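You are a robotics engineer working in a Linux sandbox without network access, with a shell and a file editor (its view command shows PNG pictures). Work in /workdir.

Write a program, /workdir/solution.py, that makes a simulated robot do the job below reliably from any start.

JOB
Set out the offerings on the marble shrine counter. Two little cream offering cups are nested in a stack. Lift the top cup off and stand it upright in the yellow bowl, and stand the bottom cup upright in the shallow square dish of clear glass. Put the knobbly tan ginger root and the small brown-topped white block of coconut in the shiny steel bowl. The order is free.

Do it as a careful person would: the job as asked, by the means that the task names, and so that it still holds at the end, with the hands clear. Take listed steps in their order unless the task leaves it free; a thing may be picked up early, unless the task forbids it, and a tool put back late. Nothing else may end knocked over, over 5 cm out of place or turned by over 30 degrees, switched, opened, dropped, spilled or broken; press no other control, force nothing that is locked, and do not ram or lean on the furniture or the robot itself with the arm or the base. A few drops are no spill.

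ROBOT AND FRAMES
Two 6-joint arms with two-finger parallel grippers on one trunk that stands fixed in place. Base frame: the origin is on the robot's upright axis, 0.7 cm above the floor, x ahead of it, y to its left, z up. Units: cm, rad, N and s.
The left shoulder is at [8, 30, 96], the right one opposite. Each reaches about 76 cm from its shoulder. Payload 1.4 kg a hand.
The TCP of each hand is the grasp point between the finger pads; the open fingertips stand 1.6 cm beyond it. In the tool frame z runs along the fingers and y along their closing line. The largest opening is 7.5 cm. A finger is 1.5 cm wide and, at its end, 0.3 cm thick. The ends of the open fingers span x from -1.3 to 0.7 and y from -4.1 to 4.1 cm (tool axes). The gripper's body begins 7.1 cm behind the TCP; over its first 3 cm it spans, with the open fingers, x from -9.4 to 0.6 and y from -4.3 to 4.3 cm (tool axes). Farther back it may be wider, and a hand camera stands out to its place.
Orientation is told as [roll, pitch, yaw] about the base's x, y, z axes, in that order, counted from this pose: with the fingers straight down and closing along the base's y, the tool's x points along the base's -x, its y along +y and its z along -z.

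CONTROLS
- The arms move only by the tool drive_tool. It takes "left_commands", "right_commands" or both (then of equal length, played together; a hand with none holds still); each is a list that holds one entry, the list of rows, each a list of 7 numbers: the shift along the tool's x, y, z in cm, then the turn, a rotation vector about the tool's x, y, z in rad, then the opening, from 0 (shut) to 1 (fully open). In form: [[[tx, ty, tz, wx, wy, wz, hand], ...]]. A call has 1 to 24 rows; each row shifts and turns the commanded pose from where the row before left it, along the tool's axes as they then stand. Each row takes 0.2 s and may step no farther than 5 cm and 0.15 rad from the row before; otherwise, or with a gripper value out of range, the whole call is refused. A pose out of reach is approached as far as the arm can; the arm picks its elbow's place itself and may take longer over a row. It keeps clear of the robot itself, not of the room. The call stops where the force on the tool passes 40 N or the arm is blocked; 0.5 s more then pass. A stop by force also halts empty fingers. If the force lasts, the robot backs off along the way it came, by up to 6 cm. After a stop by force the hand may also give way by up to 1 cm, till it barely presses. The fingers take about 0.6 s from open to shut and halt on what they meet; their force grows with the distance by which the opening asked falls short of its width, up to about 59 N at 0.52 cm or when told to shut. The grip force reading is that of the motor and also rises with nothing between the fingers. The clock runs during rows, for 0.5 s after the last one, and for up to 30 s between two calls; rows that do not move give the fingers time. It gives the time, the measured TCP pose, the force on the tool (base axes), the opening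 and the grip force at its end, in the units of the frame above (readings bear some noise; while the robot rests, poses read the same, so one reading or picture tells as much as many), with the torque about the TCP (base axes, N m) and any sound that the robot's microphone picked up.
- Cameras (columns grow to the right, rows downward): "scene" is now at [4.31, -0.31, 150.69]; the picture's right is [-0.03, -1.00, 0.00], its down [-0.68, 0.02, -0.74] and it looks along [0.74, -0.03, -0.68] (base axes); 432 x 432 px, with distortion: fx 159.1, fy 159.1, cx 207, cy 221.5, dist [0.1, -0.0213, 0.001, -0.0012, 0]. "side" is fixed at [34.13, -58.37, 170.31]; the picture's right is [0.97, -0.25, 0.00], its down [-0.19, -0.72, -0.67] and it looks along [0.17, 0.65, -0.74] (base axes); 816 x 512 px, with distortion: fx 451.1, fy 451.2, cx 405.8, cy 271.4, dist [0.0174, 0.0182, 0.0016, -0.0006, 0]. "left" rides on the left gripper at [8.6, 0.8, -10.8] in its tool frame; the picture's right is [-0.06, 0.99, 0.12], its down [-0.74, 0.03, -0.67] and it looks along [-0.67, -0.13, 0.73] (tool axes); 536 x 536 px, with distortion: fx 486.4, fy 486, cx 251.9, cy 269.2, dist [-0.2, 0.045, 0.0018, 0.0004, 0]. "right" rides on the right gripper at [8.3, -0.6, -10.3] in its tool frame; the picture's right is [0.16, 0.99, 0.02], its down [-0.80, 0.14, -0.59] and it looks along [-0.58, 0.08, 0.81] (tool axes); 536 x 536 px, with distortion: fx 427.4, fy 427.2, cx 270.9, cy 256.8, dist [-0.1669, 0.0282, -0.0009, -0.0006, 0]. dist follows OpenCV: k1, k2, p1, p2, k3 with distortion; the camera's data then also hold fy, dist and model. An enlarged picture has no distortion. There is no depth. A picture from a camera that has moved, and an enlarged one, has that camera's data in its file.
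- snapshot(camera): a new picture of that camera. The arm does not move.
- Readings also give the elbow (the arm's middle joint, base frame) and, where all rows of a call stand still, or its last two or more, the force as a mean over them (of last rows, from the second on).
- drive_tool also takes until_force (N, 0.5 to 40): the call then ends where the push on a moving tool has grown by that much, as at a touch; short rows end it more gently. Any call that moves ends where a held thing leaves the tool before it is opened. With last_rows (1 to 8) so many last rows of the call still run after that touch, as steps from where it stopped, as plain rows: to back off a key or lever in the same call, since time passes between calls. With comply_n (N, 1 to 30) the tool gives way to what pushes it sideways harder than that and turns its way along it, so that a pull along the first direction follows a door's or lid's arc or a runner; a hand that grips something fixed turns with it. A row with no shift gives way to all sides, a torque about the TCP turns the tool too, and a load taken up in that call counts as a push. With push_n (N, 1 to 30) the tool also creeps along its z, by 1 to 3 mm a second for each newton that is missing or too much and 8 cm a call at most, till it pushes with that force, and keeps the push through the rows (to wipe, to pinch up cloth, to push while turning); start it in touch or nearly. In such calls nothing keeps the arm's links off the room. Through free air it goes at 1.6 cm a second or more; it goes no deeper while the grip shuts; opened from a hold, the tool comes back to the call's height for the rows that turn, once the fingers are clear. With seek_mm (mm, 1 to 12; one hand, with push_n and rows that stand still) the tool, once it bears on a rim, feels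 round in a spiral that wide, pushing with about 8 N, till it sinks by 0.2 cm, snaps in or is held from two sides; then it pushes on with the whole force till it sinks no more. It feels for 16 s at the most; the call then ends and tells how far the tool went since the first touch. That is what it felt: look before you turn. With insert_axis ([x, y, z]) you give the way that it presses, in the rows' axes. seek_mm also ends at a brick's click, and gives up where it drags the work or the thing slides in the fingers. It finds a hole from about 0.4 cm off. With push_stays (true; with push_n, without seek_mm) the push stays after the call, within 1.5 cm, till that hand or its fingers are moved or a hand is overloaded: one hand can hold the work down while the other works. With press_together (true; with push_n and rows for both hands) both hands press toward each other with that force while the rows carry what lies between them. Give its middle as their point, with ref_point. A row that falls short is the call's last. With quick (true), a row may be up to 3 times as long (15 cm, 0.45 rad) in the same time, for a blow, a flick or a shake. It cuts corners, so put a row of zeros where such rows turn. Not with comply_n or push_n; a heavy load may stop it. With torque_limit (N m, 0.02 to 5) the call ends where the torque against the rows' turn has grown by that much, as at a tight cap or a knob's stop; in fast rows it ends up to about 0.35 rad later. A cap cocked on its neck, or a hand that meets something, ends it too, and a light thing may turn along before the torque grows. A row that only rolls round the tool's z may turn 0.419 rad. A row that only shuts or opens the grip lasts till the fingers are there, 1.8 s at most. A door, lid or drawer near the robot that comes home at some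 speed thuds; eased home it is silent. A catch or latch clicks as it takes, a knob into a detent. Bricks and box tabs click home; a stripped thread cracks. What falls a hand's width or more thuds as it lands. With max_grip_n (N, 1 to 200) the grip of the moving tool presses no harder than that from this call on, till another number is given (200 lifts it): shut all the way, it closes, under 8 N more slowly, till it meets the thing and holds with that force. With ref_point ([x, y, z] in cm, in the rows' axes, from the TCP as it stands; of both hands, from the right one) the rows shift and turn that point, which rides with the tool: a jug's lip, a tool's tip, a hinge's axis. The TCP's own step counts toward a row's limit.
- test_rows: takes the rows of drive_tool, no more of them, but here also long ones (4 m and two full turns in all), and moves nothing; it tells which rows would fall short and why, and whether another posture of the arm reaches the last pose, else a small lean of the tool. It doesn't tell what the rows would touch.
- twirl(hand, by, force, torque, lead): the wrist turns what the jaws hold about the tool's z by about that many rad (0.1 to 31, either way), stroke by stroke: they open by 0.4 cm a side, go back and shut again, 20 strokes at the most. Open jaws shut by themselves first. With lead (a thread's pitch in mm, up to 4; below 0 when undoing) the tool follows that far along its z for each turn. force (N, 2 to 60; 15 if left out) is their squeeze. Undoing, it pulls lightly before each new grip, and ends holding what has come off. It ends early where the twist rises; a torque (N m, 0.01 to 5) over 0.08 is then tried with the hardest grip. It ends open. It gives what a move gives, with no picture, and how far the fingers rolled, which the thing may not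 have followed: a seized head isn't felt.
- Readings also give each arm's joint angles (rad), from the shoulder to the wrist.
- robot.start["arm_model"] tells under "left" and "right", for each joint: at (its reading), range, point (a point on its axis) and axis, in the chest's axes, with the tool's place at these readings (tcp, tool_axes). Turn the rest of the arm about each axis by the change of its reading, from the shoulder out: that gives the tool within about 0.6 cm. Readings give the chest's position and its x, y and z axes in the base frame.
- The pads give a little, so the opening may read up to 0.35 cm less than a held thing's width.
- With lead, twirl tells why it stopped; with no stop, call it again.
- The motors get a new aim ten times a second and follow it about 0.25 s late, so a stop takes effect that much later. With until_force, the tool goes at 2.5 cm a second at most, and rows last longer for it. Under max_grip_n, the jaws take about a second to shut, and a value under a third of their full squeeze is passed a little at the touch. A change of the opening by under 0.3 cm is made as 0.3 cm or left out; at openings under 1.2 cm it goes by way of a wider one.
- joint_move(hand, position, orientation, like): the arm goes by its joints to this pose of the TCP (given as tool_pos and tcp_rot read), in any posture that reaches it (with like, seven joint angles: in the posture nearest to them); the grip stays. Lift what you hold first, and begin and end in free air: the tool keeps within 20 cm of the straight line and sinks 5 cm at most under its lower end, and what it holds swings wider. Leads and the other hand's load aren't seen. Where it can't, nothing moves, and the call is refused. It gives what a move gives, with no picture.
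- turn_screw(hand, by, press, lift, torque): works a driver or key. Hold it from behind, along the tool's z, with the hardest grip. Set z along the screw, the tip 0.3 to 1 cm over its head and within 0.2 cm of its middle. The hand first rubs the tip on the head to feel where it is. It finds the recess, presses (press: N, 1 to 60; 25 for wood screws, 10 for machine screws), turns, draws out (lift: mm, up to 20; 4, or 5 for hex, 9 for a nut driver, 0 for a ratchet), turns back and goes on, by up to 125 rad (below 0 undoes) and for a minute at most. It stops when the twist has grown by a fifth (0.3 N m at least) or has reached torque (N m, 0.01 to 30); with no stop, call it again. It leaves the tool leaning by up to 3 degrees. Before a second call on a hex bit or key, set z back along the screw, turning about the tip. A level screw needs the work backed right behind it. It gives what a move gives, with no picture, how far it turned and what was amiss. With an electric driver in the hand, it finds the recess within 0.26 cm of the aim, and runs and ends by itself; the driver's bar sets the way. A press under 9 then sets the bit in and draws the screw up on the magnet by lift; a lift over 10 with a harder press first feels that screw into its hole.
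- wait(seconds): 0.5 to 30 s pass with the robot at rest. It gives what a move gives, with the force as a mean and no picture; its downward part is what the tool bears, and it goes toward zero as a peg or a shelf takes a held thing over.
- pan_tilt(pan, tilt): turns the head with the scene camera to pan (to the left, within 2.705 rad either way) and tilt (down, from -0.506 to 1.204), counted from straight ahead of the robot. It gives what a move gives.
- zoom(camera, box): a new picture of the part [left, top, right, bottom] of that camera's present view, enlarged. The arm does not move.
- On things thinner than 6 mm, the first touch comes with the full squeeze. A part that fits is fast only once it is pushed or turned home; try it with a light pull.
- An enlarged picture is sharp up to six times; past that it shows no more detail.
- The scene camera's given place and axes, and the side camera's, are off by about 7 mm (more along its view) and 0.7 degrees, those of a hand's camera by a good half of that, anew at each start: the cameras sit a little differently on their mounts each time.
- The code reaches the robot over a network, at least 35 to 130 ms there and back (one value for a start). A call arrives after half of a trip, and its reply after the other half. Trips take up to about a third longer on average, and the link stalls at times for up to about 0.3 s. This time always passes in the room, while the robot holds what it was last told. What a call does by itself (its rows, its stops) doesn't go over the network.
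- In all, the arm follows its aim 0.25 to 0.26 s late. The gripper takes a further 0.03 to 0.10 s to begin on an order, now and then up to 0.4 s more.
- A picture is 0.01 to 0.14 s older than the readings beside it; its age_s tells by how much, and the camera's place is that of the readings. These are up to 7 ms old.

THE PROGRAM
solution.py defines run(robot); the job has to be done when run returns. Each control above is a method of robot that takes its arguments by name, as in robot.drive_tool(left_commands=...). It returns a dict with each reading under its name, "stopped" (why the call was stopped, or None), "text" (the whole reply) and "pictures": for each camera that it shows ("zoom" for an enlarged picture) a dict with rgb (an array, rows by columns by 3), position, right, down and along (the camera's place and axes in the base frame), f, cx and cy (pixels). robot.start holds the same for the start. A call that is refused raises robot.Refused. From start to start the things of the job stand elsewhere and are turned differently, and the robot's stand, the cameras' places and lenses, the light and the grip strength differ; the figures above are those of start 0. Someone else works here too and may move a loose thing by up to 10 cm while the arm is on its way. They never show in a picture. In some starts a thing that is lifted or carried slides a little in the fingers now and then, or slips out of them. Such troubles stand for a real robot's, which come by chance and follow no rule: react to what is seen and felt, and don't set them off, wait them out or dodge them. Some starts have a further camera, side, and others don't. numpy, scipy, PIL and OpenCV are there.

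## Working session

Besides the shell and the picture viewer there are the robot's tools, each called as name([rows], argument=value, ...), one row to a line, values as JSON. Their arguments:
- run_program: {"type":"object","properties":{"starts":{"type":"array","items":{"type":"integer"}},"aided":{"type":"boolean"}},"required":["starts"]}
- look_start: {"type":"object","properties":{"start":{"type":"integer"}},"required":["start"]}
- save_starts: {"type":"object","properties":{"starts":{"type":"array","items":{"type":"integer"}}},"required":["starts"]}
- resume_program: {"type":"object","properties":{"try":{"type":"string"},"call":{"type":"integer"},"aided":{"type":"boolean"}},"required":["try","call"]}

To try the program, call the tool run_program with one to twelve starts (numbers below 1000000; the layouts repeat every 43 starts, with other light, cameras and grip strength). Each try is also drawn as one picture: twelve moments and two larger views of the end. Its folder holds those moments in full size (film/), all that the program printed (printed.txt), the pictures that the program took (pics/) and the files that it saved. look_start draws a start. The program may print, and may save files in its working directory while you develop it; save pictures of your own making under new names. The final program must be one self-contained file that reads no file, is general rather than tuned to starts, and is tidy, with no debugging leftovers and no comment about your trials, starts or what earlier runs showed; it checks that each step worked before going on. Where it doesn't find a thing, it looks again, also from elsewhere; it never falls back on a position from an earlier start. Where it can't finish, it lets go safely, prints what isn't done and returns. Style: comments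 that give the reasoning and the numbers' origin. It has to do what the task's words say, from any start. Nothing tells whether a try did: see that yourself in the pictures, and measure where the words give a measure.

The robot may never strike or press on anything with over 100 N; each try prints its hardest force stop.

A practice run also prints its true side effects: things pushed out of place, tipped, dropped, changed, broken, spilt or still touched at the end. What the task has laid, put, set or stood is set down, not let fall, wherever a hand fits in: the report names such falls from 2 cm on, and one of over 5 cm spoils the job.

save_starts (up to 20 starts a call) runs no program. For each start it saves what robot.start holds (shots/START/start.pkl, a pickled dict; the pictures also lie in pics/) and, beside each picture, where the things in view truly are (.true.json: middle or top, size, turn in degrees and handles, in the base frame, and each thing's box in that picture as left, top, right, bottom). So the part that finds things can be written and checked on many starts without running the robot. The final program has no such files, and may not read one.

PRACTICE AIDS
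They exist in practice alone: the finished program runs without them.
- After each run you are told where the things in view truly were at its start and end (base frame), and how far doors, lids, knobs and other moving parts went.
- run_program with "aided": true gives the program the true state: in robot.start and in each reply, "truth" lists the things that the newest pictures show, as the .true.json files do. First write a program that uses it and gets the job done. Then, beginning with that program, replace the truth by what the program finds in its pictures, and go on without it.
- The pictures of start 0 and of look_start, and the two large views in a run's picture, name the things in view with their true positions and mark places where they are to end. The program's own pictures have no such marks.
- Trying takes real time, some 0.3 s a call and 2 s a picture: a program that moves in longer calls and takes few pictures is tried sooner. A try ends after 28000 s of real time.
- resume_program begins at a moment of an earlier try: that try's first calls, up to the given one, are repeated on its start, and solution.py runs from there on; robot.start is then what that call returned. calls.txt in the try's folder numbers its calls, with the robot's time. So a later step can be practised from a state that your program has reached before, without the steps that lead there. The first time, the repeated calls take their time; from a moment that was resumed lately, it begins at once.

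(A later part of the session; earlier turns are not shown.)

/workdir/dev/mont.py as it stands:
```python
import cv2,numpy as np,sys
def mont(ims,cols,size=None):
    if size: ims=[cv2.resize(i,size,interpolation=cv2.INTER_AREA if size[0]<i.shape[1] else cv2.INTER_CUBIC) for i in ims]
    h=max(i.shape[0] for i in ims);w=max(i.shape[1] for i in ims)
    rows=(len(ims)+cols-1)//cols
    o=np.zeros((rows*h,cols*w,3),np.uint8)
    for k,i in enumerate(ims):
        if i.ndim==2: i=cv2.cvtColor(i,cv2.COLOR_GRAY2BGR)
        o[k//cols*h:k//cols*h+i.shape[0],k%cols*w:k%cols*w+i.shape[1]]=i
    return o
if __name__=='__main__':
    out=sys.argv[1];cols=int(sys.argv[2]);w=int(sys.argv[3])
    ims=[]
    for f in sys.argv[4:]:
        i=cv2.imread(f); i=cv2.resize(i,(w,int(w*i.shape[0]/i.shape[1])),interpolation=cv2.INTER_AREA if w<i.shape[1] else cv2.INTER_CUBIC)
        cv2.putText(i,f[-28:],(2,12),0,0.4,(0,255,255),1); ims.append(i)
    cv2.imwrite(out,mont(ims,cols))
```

run_program(starts=[4,5,6,7,9,10,12,13], aided=true)

```text
start 4: the program ran to its end; ended at 182 s after 128 calls; force stops 0; side effects: offering cup tipped; offering cup tipped; offering cup was dropped, not set down; offering cup was dropped, not set down; offering cup was let fall 7 cm into its place; offering cup was let fall 9 cm into its place; picture: runs/015_start4/film.png
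truly, at the start (base frame, cm): offering cup middle [56.8, -12.3, 97.5], turned 176.0 degrees; yellow dish middle [59.5, -31.5, 97.6], turned 162.0 degrees; offering cup middle [56.8, -12.3, 96.3], turned 176.0 degrees; glass ashtray middle [57.8, -46.9, 95.9], turned -122.0 degrees; fresh ginger root middle [65.0, 29.7, 95.6], turned -56.0 degrees; weighing bowl middle [57.8, 4.1, 97.3], turned -95.0 degrees; dried coconut piece middle [55.1, 22.0, 95.3], turned -145.0 degrees; incense bowl middle [64.8, 44.9, 99.1], turned -162.0 degrees; pagoda ornament middle [78.9, 20.7, 107.4], turned -172.0 degrees
truly, at the end (base frame, cm): offering cup middle [59.1, -25.4, 96.3], turned -92.0 degrees; yellow dish middle [59.8, -31.9, 97.6], turned 162.0 degrees; offering cup middle [60.0, -32.6, 96.8], turned -147.0 degrees; glass ashtray middle [57.8, -46.9, 95.9], turned -122.0 degrees; fresh ginger root middle [56.8, 4.4, 96.0], turned 30.0 degrees; weighing bowl middle [57.8, 3.9, 97.3], turned -95.0 degrees; dried coconut piece middle [59.7, 4.3, 96.7], turned -99.0 degrees
Moving the top cup: the load slipped out of the right hand.
Moving the bottom cup: the load slipped out of the right hand.
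Moving the ginger: the load slipped out of the left hand.
Moving the coconut: the load slipped out of the left hand.
Not done: the bottom cup isn't seen in the glass dish.

start 5: the program ran to its end; ended at 379 s after 236 calls; force stops 0; side effects: offering cup tipped; offering cup was dropped, not set down; offering cup was let fall 8 cm into its place; fresh ginger root was let fall 3 cm into its place; picture: runs/015_start5/film.png
truly, at the start (base frame, cm): offering cup middle [53.2, -10.5, 97.2], turned 180.0 degrees; yellow dish middle [58.3, -24.3, 97.2], turned -97.0 degrees; offering cup middle [53.2, -10.5, 96.0], turned 180.0 degrees; glass ashtray middle [52.6, -44.6, 95.4], turned 105.0 degrees; fresh ginger root middle [61.6, 24.9, 95.3], turned 107.0 degrees; weighing bowl middle [66.3, -1.3, 97.0], turned -105.0 degrees; dried coconut piece middle [56.6, 15.6, 95.0], turned 39.0 degrees; incense bowl middle [58.2, 45.6, 98.7], turned 126.0 degrees; pagoda ornament middle [73.3, 31.5, 105.9], turned 140.0 degrees; pagoda ornament middle [73.5, -29.1, 108.5], turned 159.0 degrees
truly, at the end (base frame, cm): offering cup middle [57.5, -25.3, 96.4], turned -77.0 degrees; yellow dish middle [56.8, -25.0, 97.2], turned -87.0 degrees; offering cup middle [57.7, -25.4, 100.0], turned -178.0 degrees; glass ashtray middle [52.6, -44.6, 95.4], turned 105.0 degrees; fresh ginger root middle [57.0, 9.4, 95.4], turned 177.0 degrees; weighing bowl middle [66.3, -1.3, 97.0], turned -105.0 degrees; dried coconut piece middle [50.5, 13.5, 95.6], turned -81.0 degrees
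Moving the top cup: the load slipped out of the right hand.
Moving the bottom cup: the bottom cup is no longer where it was.
Moving the ginger: the load slipped out of the left hand.
Moving the coconut: the load slipped out of the left hand.
Moving the coconut: the coconut is no longer where it was.
Moving the top cup: the top cup is no longer where it was.
Moving the coconut: the coconut is no longer where it was.
Moving the top cup: the top cup is no longer where it was.
Moving the coconut: the coconut is no longer where it was.
Moving the top cup: the top cup is no longer where it was.
Moving the coconut: the coconut is no longer where it was.
Moving the top cup: the top cup is no longer where it was.
Moving the coconut: the coconut is no longer where it was.
Not done: the top cup isn't seen in the yellow bowl.
Not done: the bottom cup isn't seen in the glass dish.
Not done: the ginger isn't seen in the steel bowl.
Not done: the coconut isn't seen in the steel bowl.

start 6: the program ran to its end; ended at 328 s after 225 calls; force stops 0; side effects: offering cup tipped; offering cup was dropped, not set down; ginger was dropped, not set down; offering cup was let fall 9 cm into its place; fresh ginger root was let fall 6 cm into its place; picture: runs/015_start6/film.png
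truly, at the start (base frame, cm): offering cup middle [55.2, -4.6, 97.4], turned 179.0 degrees; yellow dish middle [55.9, -18.3, 97.5], turned -12.0 degrees; offering cup middle [55.2, -4.6, 96.2], turned 179.0 degrees; glass ashtray middle [56.4, -33.3, 95.7], turned -87.0 degrees; fresh ginger root middle [63.2, 34.0, 95.5], turned -42.0 degrees; weighing bowl middle [64.5, 2.8, 97.2], turned -92.0 degrees; dried coconut piece middle [61.8, 22.8, 95.2], turned 108.0 degrees; incense bowl middle [61.3, 51.0, 99.0], turned -133.0 degrees; pagoda ornament middle [73.6, 34.3, 107.2], turned 141.0 degrees
truly, at the end (base frame, cm): offering cup middle [55.7, -18.4, 96.6], turned 165.0 degrees; yellow dish middle [55.9, -18.3, 97.5], turned -12.0 degrees; offering cup middle [59.5, -2.4, 96.2], turned 165.0 degrees; glass ashtray middle [56.4, -33.3, 95.7], turned -87.0 degrees; fresh ginger root middle [57.5, 15.6, 95.5], turned -112.0 degrees; weighing bowl middle [64.7, 3.2, 97.2], turned -93.0 degrees; dried coconut piece middle [65.5, 3.4, 95.6], turned -89.0 degrees
Moving the top cup: the load slipped out of the right hand.
Moving the ginger: the load slipped out of the left hand.
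Moving the coconut: the load slipped out of the left hand.
Moving the bottom cup: the load slipped out of the right hand.
Moving the ginger: the ginger is no longer where it was.
Moving the ginger: the ginger is no longer where it was.
Moving the ginger: the ginger is no longer where it was.
Moving the ginger: the ginger is no longer where it was.
Moving the ginger: the ginger is no longer where it was.
Not done: the bottom cup isn't seen in the glass dish.
Not done: the ginger isn't seen in the steel bowl.

start 7: the program ran to its end; ended at 313 s after 220 calls; force stops 0; side effects: offering cup tipped; offering cup tipped; offering cup was dropped, not set down; ginger was dropped, not set down; offering cup was let fall 9 cm into its place; offering cup was let fall 4 cm into its place; picture: runs/015_start7/film.png
truly, at the start (base frame, cm): offering cup middle [54.8, 6.5, 98.7], turned 179.0 degrees; yellow dish middle [65.8, 0.2, 98.7], turned -178.0 degrees; offering cup middle [54.8, 6.5, 97.5], turned 179.0 degrees; glass ashtray middle [50.6, -27.8, 97.0], turned 16.0 degrees; fresh ginger root middle [61.9, 39.0, 96.8], turned 108.0 degrees; weighing bowl middle [64.7, 21.9, 98.5], turned -145.0 degrees; dried coconut piece middle [55.0, 47.5, 96.5], turned 76.0 degrees
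truly, at the end (base frame, cm): offering cup middle [48.8, 4.2, 97.5], turned -118.0 degrees; yellow dish middle [65.8, 0.2, 98.7], turned -178.0 degrees; offering cup middle [52.7, -6.6, 97.5], turned 117.0 degrees; glass ashtray middle [50.6, -27.8, 97.0], turned 16.0 degrees; fresh ginger root middle [48.0, 21.7, 96.8], turned 155.0 degrees; weighing bowl middle [64.7, 21.9, 98.5], turned -145.0 degrees; dried coconut piece middle [65.5, 22.3, 96.9], turned -160.0 degrees
Moving the top cup: the load slipped out of the left hand.
Moving the bottom cup: the load slipped out of the right hand.
Moving the ginger: the load slipped out of the left hand.
Moving the coconut: the load slipped out of the left hand.
Moving the ginger: the ginger is no longer where it was.
Moving the ginger: the ginger is no longer where it was.
Moving the ginger: the ginger is no longer where it was.
Moving the ginger: the ginger is no longer where it was.
Moving the ginger: the ginger is no longer where it was.
Not done: the top cup isn't seen in the yellow bowl.
Not done: the bottom cup isn't seen in the glass dish.
Not done: the ginger isn't seen in the steel bowl.

start 9: the program ran to its end; ended at 227 s after 175 calls; force stops 0; side effects: offering cup tipped; offering cup was dropped, not set down; offering cup was dropped, not set down; offering cup was let fall 6 cm into its place; offering cup was let fall 9 cm into its place; picture: runs/015_start9/film.png
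truly, at the start (base frame, cm): offering cup middle [53.8, -2.0, 98.8], turned -179.0 degrees; yellow dish middle [51.7, -13.3, 98.9], turned 135.0 degrees; offering cup middle [53.8, -2.0, 97.6], turned -179.0 degrees; glass ashtray middle [58.9, -32.6, 97.1], turned -156.0 degrees; fresh ginger root middle [62.8, 35.5, 96.9], turned 61.0 degrees; weighing bowl middle [60.9, 16.0, 98.6], turned -145.0 degrees; dried coconut piece middle [49.2, 32.6, 96.6], turned -1.0 degrees; incense bowl middle [58.5, 54.6, 100.4], turned -141.0 degrees
truly, at the end (base frame, cm): offering cup middle [51.7, -13.4, 98.0], turned 171.0 degrees; yellow dish middle [51.5, -13.5, 98.9], turned 136.0 degrees; offering cup middle [62.1, 0.9, 97.6], turned 154.0 degrees; glass ashtray middle [58.9, -32.6, 97.1], turned -156.0 degrees; fresh ginger root middle [62.0, 16.6, 97.3], turned 136.0 degrees; weighing bowl middle [60.9, 16.0, 98.6], turned -145.0 degrees; dried coconut piece middle [59.7, 17.6, 98.4], turned -33.0 degrees
Moving the top cup: the load slipped out of the right hand.
Moving the bottom cup: the load slipped out of the right hand.
Moving the ginger: the load slipped out of the left hand.
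Moving the coconut: the load slipped out of the left hand.
Not done: the bottom cup isn't seen in the glass dish.

start 10: the program ran to its end; ended at 227 s after 178 calls; force stops 0; side effects: offering cup tipped; offering cup tipped; offering cup was dropped, not set down; offering cup was dropped, not set down; offering cup was let fall 7 cm into its place; offering cup was let fall 9 cm into its place; picture: runs/015_start10/film.png
truly, at the start (base frame, cm): offering cup middle [59.8, -8.7, 97.5], turned -179.0 degrees; yellow dish middle [63.3, -24.7, 97.6], turned 101.0 degrees; offering cup middle [59.8, -8.7, 96.4], turned -179.0 degrees; glass ashtray middle [64.2, -39.4, 95.9], turned -175.0 degrees; fresh ginger root middle [58.0, 32.3, 95.7], turned -165.0 degrees; weighing bowl middle [65.4, 4.7, 97.3], turned -174.0 degrees; dried coconut piece middle [64.4, 25.1, 95.4], turned 2.0 degrees; incense bowl middle [63.2, 46.9, 99.1], turned -134.0 degrees; pagoda ornament middle [77.7, 33.7, 106.7], turned 144.0 degrees; pagoda ornament middle [78.6, -26.0, 110.1], turned 172.0 degrees
truly, at the end (base frame, cm): offering cup middle [64.2, -24.2, 96.8], turned 129.0 degrees; yellow dish middle [63.5, -24.6, 97.6], turned 101.0 degrees; offering cup middle [67.7, -8.2, 96.4], turned 132.0 degrees; glass ashtray middle [64.2, -39.4, 95.9], turned -175.0 degrees; fresh ginger root middle [61.2, 0.4, 96.1], turned 160.0 degrees; weighing bowl middle [60.6, 1.0, 97.3], turned -174.0 degrees; dried coconut piece middle [60.8, 2.9, 96.4], turned -6.0 degrees
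Moving the top cup: the load slipped out of the right hand.
Moving the bottom cup: the load slipped out of the right hand.
Moving the ginger: the load slipped out of the left hand.
Moving the coconut: the load slipped out of the left hand.
Not done: the top cup isn't seen in the yellow bowl.
Not done: the bottom cup isn't seen in the glass dish.

start 12: the program ran to its end; ended at 188 s after 140 calls; force stops 0; side effects: offering cup tipped; offering cup tipped; offering cup was dropped, not set down; offering cup was dropped, not set down; ginger was dropped, not set down; offering cup was let fall 9 cm into its place; picture: runs/015_start12/film.png
truly, at the start (base frame, cm): offering cup middle [52.1, -5.4, 98.4], turned 178.0 degrees; yellow dish middle [54.9, -16.5, 98.5], turned 93.0 degrees; offering cup middle [52.1, -5.4, 97.2], turned 178.0 degrees; glass ashtray middle [56.0, -32.4, 96.6], turned 134.0 degrees; fresh ginger root middle [59.9, 23.2, 96.5], turned 120.0 degrees; weighing bowl middle [53.8, 9.5, 98.2], turned 153.0 degrees; dried coconut piece middle [62.6, 30.6, 96.2], turned -20.0 degrees; incense bowl middle [58.1, 52.1, 99.9], turned -145.0 degrees; pagoda ornament middle [70.2, -23.2, 109.7], turned 162.0 degrees; pagoda ornament middle [71.0, 37.0, 107.3], turned -169.0 degrees
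truly, at the end (base frame, cm): offering cup middle [54.8, -17.2, 97.6], turned -80.0 degrees; yellow dish middle [54.6, -16.3, 98.5], turned 95.0 degrees; offering cup middle [53.2, -14.8, 100.4], turned 178.0 degrees; glass ashtray middle [56.0, -32.4, 96.6], turned 134.0 degrees; fresh ginger root middle [55.2, 18.9, 96.5], turned -159.0 degrees; weighing bowl middle [53.6, 9.4, 98.2], turned 155.0 degrees; dried coconut piece middle [62.5, 15.6, 96.2], turned -96.0 degrees
Moving the top cup: the load slipped out of the right hand.
Moving the bottom cup: the load slipped out of the right hand.
Moving the ginger: the load slipped out of the left hand.
Moving the coconut: the load slipped out of the left hand.
Not done: the top cup isn't seen in the yellow bowl.
Not done: the bottom cup isn't seen in the glass dish.
Not done: the ginger isn't seen in the steel bowl.
Not done: the coconut isn't seen in the steel bowl.

start 13: the program ran to its end; ended at 236 s after 164 calls; force stops 0; side effects: offering cup tipped; offering cup tipped; offering cup was dropped, not set down; offering cup was dropped, not set down; offering cup was let fall 7 cm into its place; offering cup was let fall 8 cm into its place; picture: runs/015_start13/film.png
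truly, at the start (base frame, cm): offering cup middle [59.0, -4.3, 98.7], turned -177.0 degrees; yellow dish middle [63.8, -17.2, 98.8], turned 17.0 degrees; offering cup middle [59.0, -4.3, 97.5], turned -177.0 degrees; glass ashtray middle [58.6, -31.0, 97.0], turned -180.0 degrees; fresh ginger root middle [53.9, 32.9, 96.8], turned -76.0 degrees; weighing bowl middle [64.6, 12.8, 98.5], turned 164.0 degrees; dried coconut piece middle [60.3, 37.1, 96.5], turned 79.0 degrees; pagoda ornament middle [75.7, -26.3, 111.4], turned 137.0 degrees; incense bowl middle [60.9, 54.1, 100.3], turned -141.0 degrees
truly, at the end (base frame, cm): offering cup middle [64.6, -17.0, 97.9], turned 100.0 degrees; yellow dish middle [65.3, -17.7, 98.8], turned 1.0 degrees; offering cup middle [67.7, -9.5, 97.5], turned -105.0 degrees; glass ashtray middle [58.6, -31.0, 97.0], turned -180.0 degrees; fresh ginger root middle [64.9, 12.8, 97.2], turned -14.0 degrees; weighing bowl middle [64.7, 12.8, 98.5], turned 164.0 degrees; dried coconut piece middle [64.4, 14.8, 97.6], turned 5.0 degrees
Moving the top cup: the load slipped out of the right hand.
Moving the bottom cup: the load slipped out of the right hand.
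Moving the ginger: the load slipped out of the left hand.
Moving the coconut: the load slipped out of the left hand.
Moving the bottom cup: there is no way to take the bottom cup.
Moving the bottom cup: there is no way to take the bottom cup.
Moving the bottom cup: there is no way to take the bottom cup.
Moving the bottom cup: there is no way to take the bottom cup.
Moving the bottom cup: there is no way to take the bottom cup.
Not done: the bottom cup isn't seen in the glass dish.
```

```bash
cd /workdir/runs; for d in 015_*; do echo $d; grep -A3 INJECT $d/log.txt | grep -E "INJECT|truth" | sed -E 's/^ *[0-9]+ +[0-9.]+//; s/\|(yell|glas|stee)[^|]*//g' | paste - - | cut -c1-170; done; cat > ../dev/crop.py <<'E'
import sys,cv2,numpy as np
x0,x1,y0,y1,cols,w=map(int,sys.argv[1:7])
from mont import mont
ims=[]
for f in sys.argv[7:]:
    i=cv2.imread(f)[y0:y1,x0:x1];i=cv2.resize(i,(w,w*i.shape[0]//i.shape[1]),interpolation=cv2.INTER_AREA);cv2.putText(i,f[-24:],(2,14),0,.5,(0,255,255),1);ims.append(i)
cv2.imwrite('/workdir/dev/m.png',mont(ims,cols))
E
python3 ../dev/crop.py 380 1120 150 480 2 740 $(for d in 015_*; do ls $d/s[0-9]*.jpg | tail -1; done)
```

```text
015_start10
 INJECT top cup height 103.47	   truth |cup0 64.2,-24.2 y129 t75 |cup1 59.6,-8.7 y177 t0 |ging 58.0,32.3 y-165 t0 |coco 64.4,25.1 y2 t0
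 INJECT bottom cup height 104.86	   truth |cup0 64.2,-24.2 y129 t75 |cup1 67.7,-8.2 y132 t76 |ging 58.0,32.3 y-165 t0 |coco 64.4,25.1 y2 t0
 INJECT ginger height 103.09	 INJECT coconut height 102.90
   truth |cup0 64.2,-24.2 y129 t75 |cup1 67.7,-8.2 y132 t76 |ging 58.5,14.3 y164 t0 |coco 63.4,14.4 y18 t0	
015_start12
 INJECT top cup height 105.06	   truth |cup0 54.8,-17.2 y-80 t180 |cup1 52.1,-5.4 y178 t0 |ging 59.9,23.2 y120 t0 |coco 62.6,30.6 y-20 t0
 INJECT bottom cup height 105.92	   truth |cup0 54.8,-17.2 y-80 t180 |cup1 53.2,-14.8 y178 t47 |ging 59.9,23.2 y120 t0 |coco 62.6,30.6 y-20 t0
 INJECT ginger height 102.86	   truth |cup0 54.8,-17.2 y-80 t180 |cup1 53.2,-14.8 y178 t47 |ging 55.3,18.9 y-159 t116 |coco 62.6,30.6 y-20 t0
 INJECT coconut height 104.51	   truth |cup0 54.8,-17.2 y-80 t180 |cup1 53.2,-14.8 y178 t47 |ging 55.2,18.9 y-159 t116 |coco 62.5,15.6 y-96 t0
015_start13
 INJECT top cup height 104.03	   truth |cup0 64.6,-17.0 y100 t76 |cup1 58.7,-4.4 y-177 t0 |ging 53.9,32.9 y-76 t0 |coco 60.3,37.1 y79 t0
 INJECT bottom cup height 105.48	   truth |cup0 64.6,-17.0 y100 t76 |cup1 67.7,-9.5 y-105 t76 |ging 53.9,32.9 y-76 t0 |coco 60.3,37.1 y79 t0
 INJECT ginger height 104.50	   truth |cup0 64.6,-17.0 y100 t76 |cup1 67.7,-9.5 y-105 t76 |ging 57.3,20.7 y-62 t0 |coco 60.3,37.1 y79 t0
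 INJECT coconut height 103.85	   truth |cup0 64.6,-17.0 y100 t76 |cup1 67.7,-9.5 y-105 t76 |ging 57.3,20.7 y-62 t0 |coco 59.5,37.4 y51 t0
015_start4
 INJECT top cup height 102.76	   truth |cup0 59.1,-25.2 y-93 t75 |cup1 56.5,-12.5 y174 t0 |ging 65.0,29.7 y-56 t0 |coco 55.1,22.0 y-145 t0
 INJECT bottom cup height 102.74	   truth |cup0 59.1,-25.4 y-92 t75 |cup1 60.0,-32.6 y-147 t74 |ging 65.0,29.7 y-56 t0 |coco 55.1,22.0 y-145 t0
 INJECT ginger height 101.79	   truth |cup0 59.1,-25.4 y-92 t75 |cup1 60.0,-32.6 y-147 t74 |ging 56.8,4.3 y29 t0 |coco 55.1,22.0 y-145 t0
 INJECT coconut height 101.70	   truth |cup0 59.1,-25.4 y-92 t75 |cup1 60.0,-32.6 y-147 t74 |ging 56.8,4.3 y29 t0 |coco 57.4,12.7 y-163 t0
015_start5
 INJECT top cup height 103.87	   truth |cup0 59.2,-24.9 y-81 t180 |cup1 53.1,-10.5 y-179 t0 |ging 61.6,24.9 y107 t0 |coco 56.6,15.6 y39 t0
 INJECT ginger height 102.82	   truth |cup0 59.2,-24.9 y-81 t180 |cup1 59.9,-12.7 y179 t0 |ging 57.0,9.4 y176 t71 |coco 56.6,15.6 y39 t0
 INJECT coconut height 100.09	   truth |cup0 59.2,-24.9 y-81 t180 |cup1 59.9,-12.7 y179 t0 |ging 57.0,9.4 y177 t71 |coco 50.5,13.5 y-81 t88
015_start6
 INJECT top cup height 102.53	   truth |cup0 55.1,-4.7 y180 t0 |cup1 55.1,-4.7 y180 t0 |ging 63.2,34.0 y-42 t0 |coco 61.8,22.8 y108 t0
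 INJECT ginger height 101.75	   truth |cup0 55.1,-4.7 y180 t0 |cup1 55.1,-4.7 y180 t0 |ging 57.5,15.6 y-112 t116 |coco 61.8,22.8 y108 t0
 INJECT coconut height 100.91	   truth |cup0 55.1,-4.7 y180 t0 |cup1 55.1,-4.7 y180 t0 |ging 57.5,15.6 y-112 t116 |coco 53.2,6.7 y-108 t0
 INJECT bottom cup height 103.95	   truth |cup0 55.7,-18.4 y165 t0 |cup1 59.5,-2.4 y166 t74 |ging 57.5,15.6 y-112 t116 |coco 53.2,6.7 y-108 t0
015_start7
 INJECT top cup height 108.22	   truth |cup0 48.8,4.2 y-118 t76 |cup1 54.8,6.5 y180 t0 |ging 61.9,39.0 y108 t0 |coco 55.0,47.5 y76 t0
 INJECT bottom cup height 103.70	   truth |cup0 48.8,4.2 y-118 t76 |cup1 52.7,-6.6 y117 t76 |ging 61.9,39.0 y108 t0 |coco 55.0,47.5 y76 t0
 INJECT ginger height 106.46	   truth |cup0 48.8,4.2 y-118 t76 |cup1 52.7,-6.6 y117 t76 |ging 48.0,21.7 y155 t116 |coco 55.0,47.5 y76 t0
 INJECT coconut height 103.71	   truth |cup0 48.8,4.2 y-118 t76 |cup1 52.7,-6.6 y117 t76 |ging 48.0,21.7 y155 t116 |coco 56.9,38.1 y154 t0
015_start9
 INJECT top cup height 101.50	   truth |cup0 51.8,-13.3 y170 t0 |cup1 53.7,-2.0 y-179 t0 |ging 62.8,35.5 y61 t0 |coco 49.2,32.6 y-1 t0
 INJECT bottom cup height 105.77	   truth |cup0 51.7,-13.4 y171 t0 |cup1 62.1,0.9 y154 t75 |ging 62.8,35.5 y61 t0 |coco 49.2,32.6 y-1 t0
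 INJECT ginger height 103.50	   truth |cup0 51.7,-13.4 y171 t0 |cup1 62.1,0.9 y154 t75 |ging 62.2,25.0 y24 t0 |coco 49.2,32.6 y-1 t0
 INJECT coconut height 103.95	   truth |cup0 51.7,-13.4 y171 t0 |cup1 62.1,0.9 y154 t75 |ging 62.2,25.0 y24 t0 |coco 49.2,34.0 y0 t0
```

View /workdir/dev/m.png

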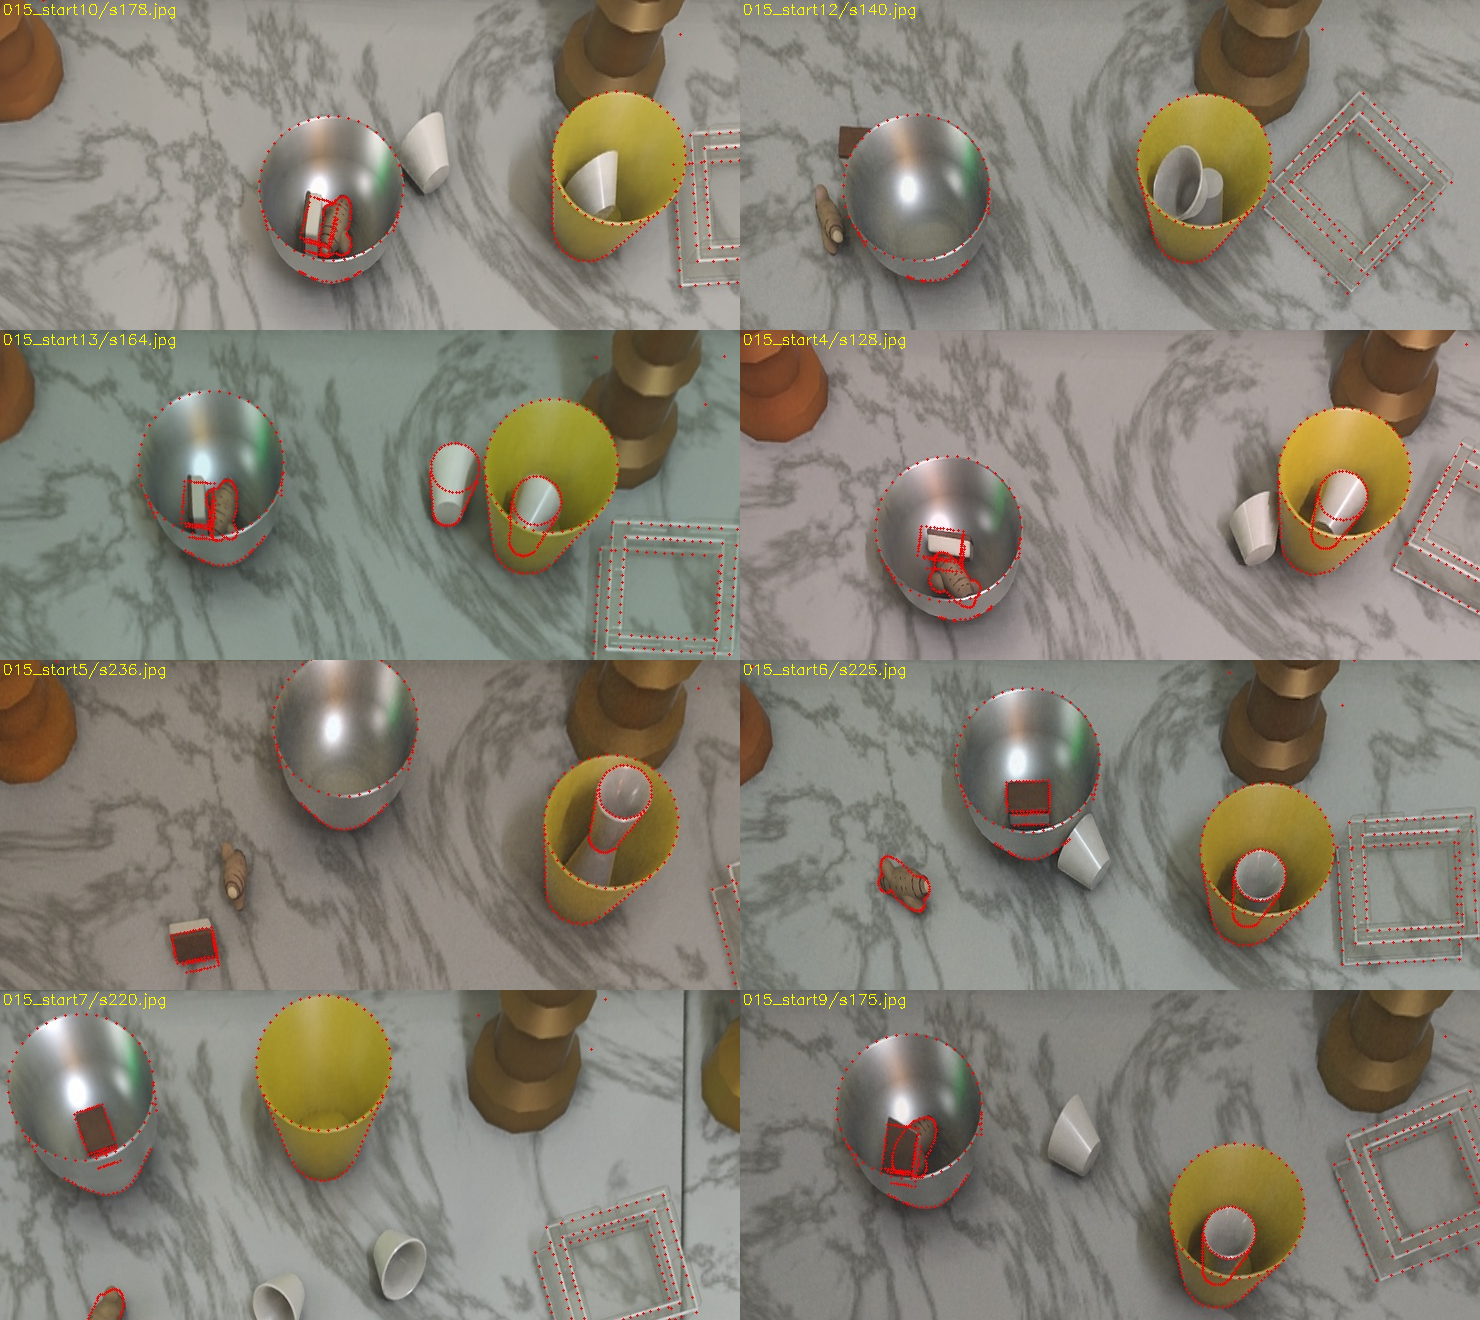

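```bash
cd /workdir/runs; grep -B7 -A6 "TRUTH moved steel \[65" 015_start10/log.txt | cut -c1-170 | head -30; echo; for d in 013_*; do grep -B1 -E "confirm (yellow|glass|steel)" $d/log.txt | grep -v '^--' | sed -E 's/^ *[0-9]+ +[0-9.]+ +//; s/held.*//; s/look [lr] //; s/confirm //' | paste - - | sed -E 's/ +/ /g; s/\] \[[^]]*\] *\t/] /' | paste - - ; done | cut -c1-150
```

```text
 66   91.8   look l reg [-0.09  0.02  0.5 ] [ 2.32 -0.7  -0.95]
 66   91.8   confirm ginger 0.62 [-0.03  0.01 -0.02]
 67   94.4   grip 0.00 -> 2.68 28.10
 69   95.9   look l reg [-0.04  0.    0.41] [ 2.52 -0.63 -0.97] held [0.02 0.15 0.96] lean 1 0.66
 69   95.9   landing 3.10 yaw -8 tilt 54 fall 1.57 0.1s
 70   99.0 INJECT ginger height 103.09
 70   99.0 PRINT Moving the ginger: the load slipped out of the left hand.
 71  100.2 TRUTH moved steel [65.3, 4.7, 97.3] [60.5, 1.0, 97.3]
 77  104.2 survey |yel 62.8,-24.7 0.78 |ste 59.8,0.9 0.68 |gla 63.8,-39.7 0.61 |gin 57.8,14.4 0.95 |coc 63.7,25.0 0.74 |top MISSING |bot MISSING 6.5s
 77  104.2   truth |cup0 64.2,-24.2 y129 t75 |yell 63.5,-24.6 y101 t0 |cup1 67.7,-8.2 y132 t76 |glas 64.2,-39.4 y-175 t0 |ging 58.5,14.3 y164 t0 |stee 60.5,1.0 y-174 t0 |
 77  104.2 transfer left coconut reach 56 2.83 grasp 0.65 yaw 3 tilt 40 2.85 0.3s
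 77  104.2 transfer right coconut reach 78 none 0.0s
 79  115.3   look l reg [-0.03  0.03  0.55] [ 2.42 -0.77 -0.79]
 79  115.3   confirm coconut 0.77 [-0.04  0.07  0.04]

reg [ 0.48 -0.24 0.06] yellow 0.72 [ 0.07 -0.06 -0.12]	NOREG [ 0.48 -0.24 0.18] yellow 0.62 [-0.1 0.1 0.2]
reg [ 0.39 -0.21 0.17] glass 0.53 [-0.15 0. 0.1 ]	NOREG [ 0.39 -0.21 0.07] glass 0.54 [-0.16 0.08 -0. ]
reg [-0.53 -0.22 0.41] steel 0.63 [ 0.05 -0.1 -0.07]	reg [-0.81 -0.19 0.46] steel 0.58 [-0.31 0.15 0.05]
reg [-0.61 -0.1 0.49] steel 0.66 [ 0.05 0.03 -0.03]	reg [-0.81 -0. 0.53] steel 0.57 [-0.22 0.18 0.09]
reg [-0.09 -0.68 -1.85] yellow 0.82 [-0.2 0.02 0.02]	reg [-0.28 -0.75 -1.96] yellow 0.81 [ 0. -0.01 -0.04]
reg [-1.65 -1.1 -1.56] glass 0.56 [-0.1 0.05 0.08]	NOREG [-1.65 -1.1 -1.64] glass 0.58 [-0.03 0.01 0.03]
reg [ 0.07 -0.26 -1.73] steel 0.68 [ 0.25 -0.02 -0.03]	NOREG [ 0.07 -0.26 -1.7 ] steel 0.60 [-0.18 -0.23 0.12]
reg [ 0.09 -0.17 -1.67] steel 0.67 [ 0.05 0.07 -0.08]	NOREG [ 0.09 -0.17 -1.59] steel 0.64 [ 0.05 -0.17 0.18]
reg [-2.46 -0.76 0.84] glass 0.53 [-0.14 -0.02 0.05]	reg [-2.31 -0.84 0.8 ] glass 0.55 [ 0.29 -0.06 0.07]
reg [-0.59 -1.08 0.5 ] steel 0.62 [ 0.07 -0.04 -0.06]	NOREG [-0.59 -1.08 0.56] steel 0.52 [-0.12 0.08 0.03]
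reg [-0.63 -0.98 0.62] steel 0.63 [ 0.04 0. -0.09]	NOREG [-0.63 -0.98 0.71] steel 0.55 [0.04 0.14 0.17]
reg [ 1.9 1.12 -0.63] yellow 0.67 [ 0.2 -0.06 -0.14]	NOREG [ 1.9 1.12 -0.49] yellow 0.56 [ 0.17 -0.22 0.34]
reg [1.45 0.78 0.04] steel 0.59 [ 0.15 -0.16 -0.05]	reg [ 1.35 0.64 -0.09] steel 0.56 [-0.12 -0.04 -0.08]
reg [ 1.44 0.92 -0.14] steel 0.76 [ 0.08 0.09 -0.07]	reg [ 1.41 0.97 -0.06] steel 0.59 [ 0.08 -0.06 -0.02]
reg [ 2.46 0.73 -0.42] glass 0.49 [-0.04 0.09 0.03]	reg [ 2.1 1.26 -0.67] glass 0.48 [-0.1 0.05 0.01]
reg [-1.23 -0.82 -0.56] yellow 0.74 [-0.16 -0.04 -0.02]	NOREG [-1.23 -0.82 -0.53] yellow 0.63 [-0.11 -0.09 0.24]
reg [-0.54 -1.15 -0.84] glass 0.46 [-0.23 -0.24 0.09]	reg [-0.65 -1.22 -1.13] glass 0.51 [0.06 0.32 0.17]
reg [-0.74 -0.12 -0.79] steel 0.64 [ 0.04 -0.03 -0.04]	NOREG [-0.74 -0.12 -0.75] steel 0.70 [ 0.05 -0.27 0.09]
reg [-0.74 -0.67 -0.82] steel 0.65 [-0.01 -0.19 -0.03]	reg [-0.49 -0.76 -1.1 ] steel 0.62 [ 0.3 0.23 -0.33]
reg [-0.91 -0.47 2.18] yellow 0.71 [ 0.02 -0.19 -0.11]	reg [-1.02 -0.38 2.25] yellow 0.57 [-0.02 0.07 -0.11]
reg [-0.95 0.24 2.14] glass 0.48 [-0.24 0.19 0.05]	reg [-1.16 -0.13 1.68] glass 0.42 [-0.06 -0.13 0.06]
reg [-0.47 0.19 2.3 ] steel 0.49 [ 0.09 -0.07 -0.07]	NOREG [-0.47 0.19 2.37] steel 0.60 [-0.01 -0.08 0.01]
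reg [-0.52 0.21 2.35] steel 0.53 [ 0.14 -0.07 -0.08]	NOREG [-0.52 0.21 2.43] steel 0.57 [0. 0.07 0.09]
reg [-1.44 1.33 0.07] yellow 0.61 [ 0.07 -0.17 -0.18]	reg [-1.38 1.33 0.19] yellow 0.69 [-0.05 0.03 -0.11]
reg [-1.03 1.46 0.06] glass 0.63 [ 0.06 -0.01 0.04]	NOREG [-1.03 1.46 0.02] glass 0.56 [-0.03 0.02 -0.01]
reg [-1.48 1.53 0.07] steel 0.62 [ 0.17 -0.02 -0.08]	NOREG [-1.48 1.53 0.15] steel 0.78 [-0.14 0.08 0.03]
reg [-0.1 1.31 -0.4 ] yellow 0.74 [ 0.02 -0.06 -0.07]	NOREG [-0.1 1.31 -0.33] yellow 0.77 [0.26 0.09 0.02]
reg [-0.09 1.33 -0.29] glass 0.59 [ 0.15 -0.01 0.12]	reg [-0.12 1.33 -0.28] glass 0.58 [0.01 0.01 0.13]
reg [ 0.68 1.39 -0.16] steel 0.53 [ 0.11 0.03 -0.08]	NOREG [ 0.68 1.39 -0.08] steel 0.64 [-0.21 -0.24 0.07]
reg [ 0.83 1.75 -0.07] steel 0.62 [ 0. 0.09 -0.02]	NOREG [ 0.83 1.75 -0.05] steel 0.60 [0.16 0.04 0.19]
```

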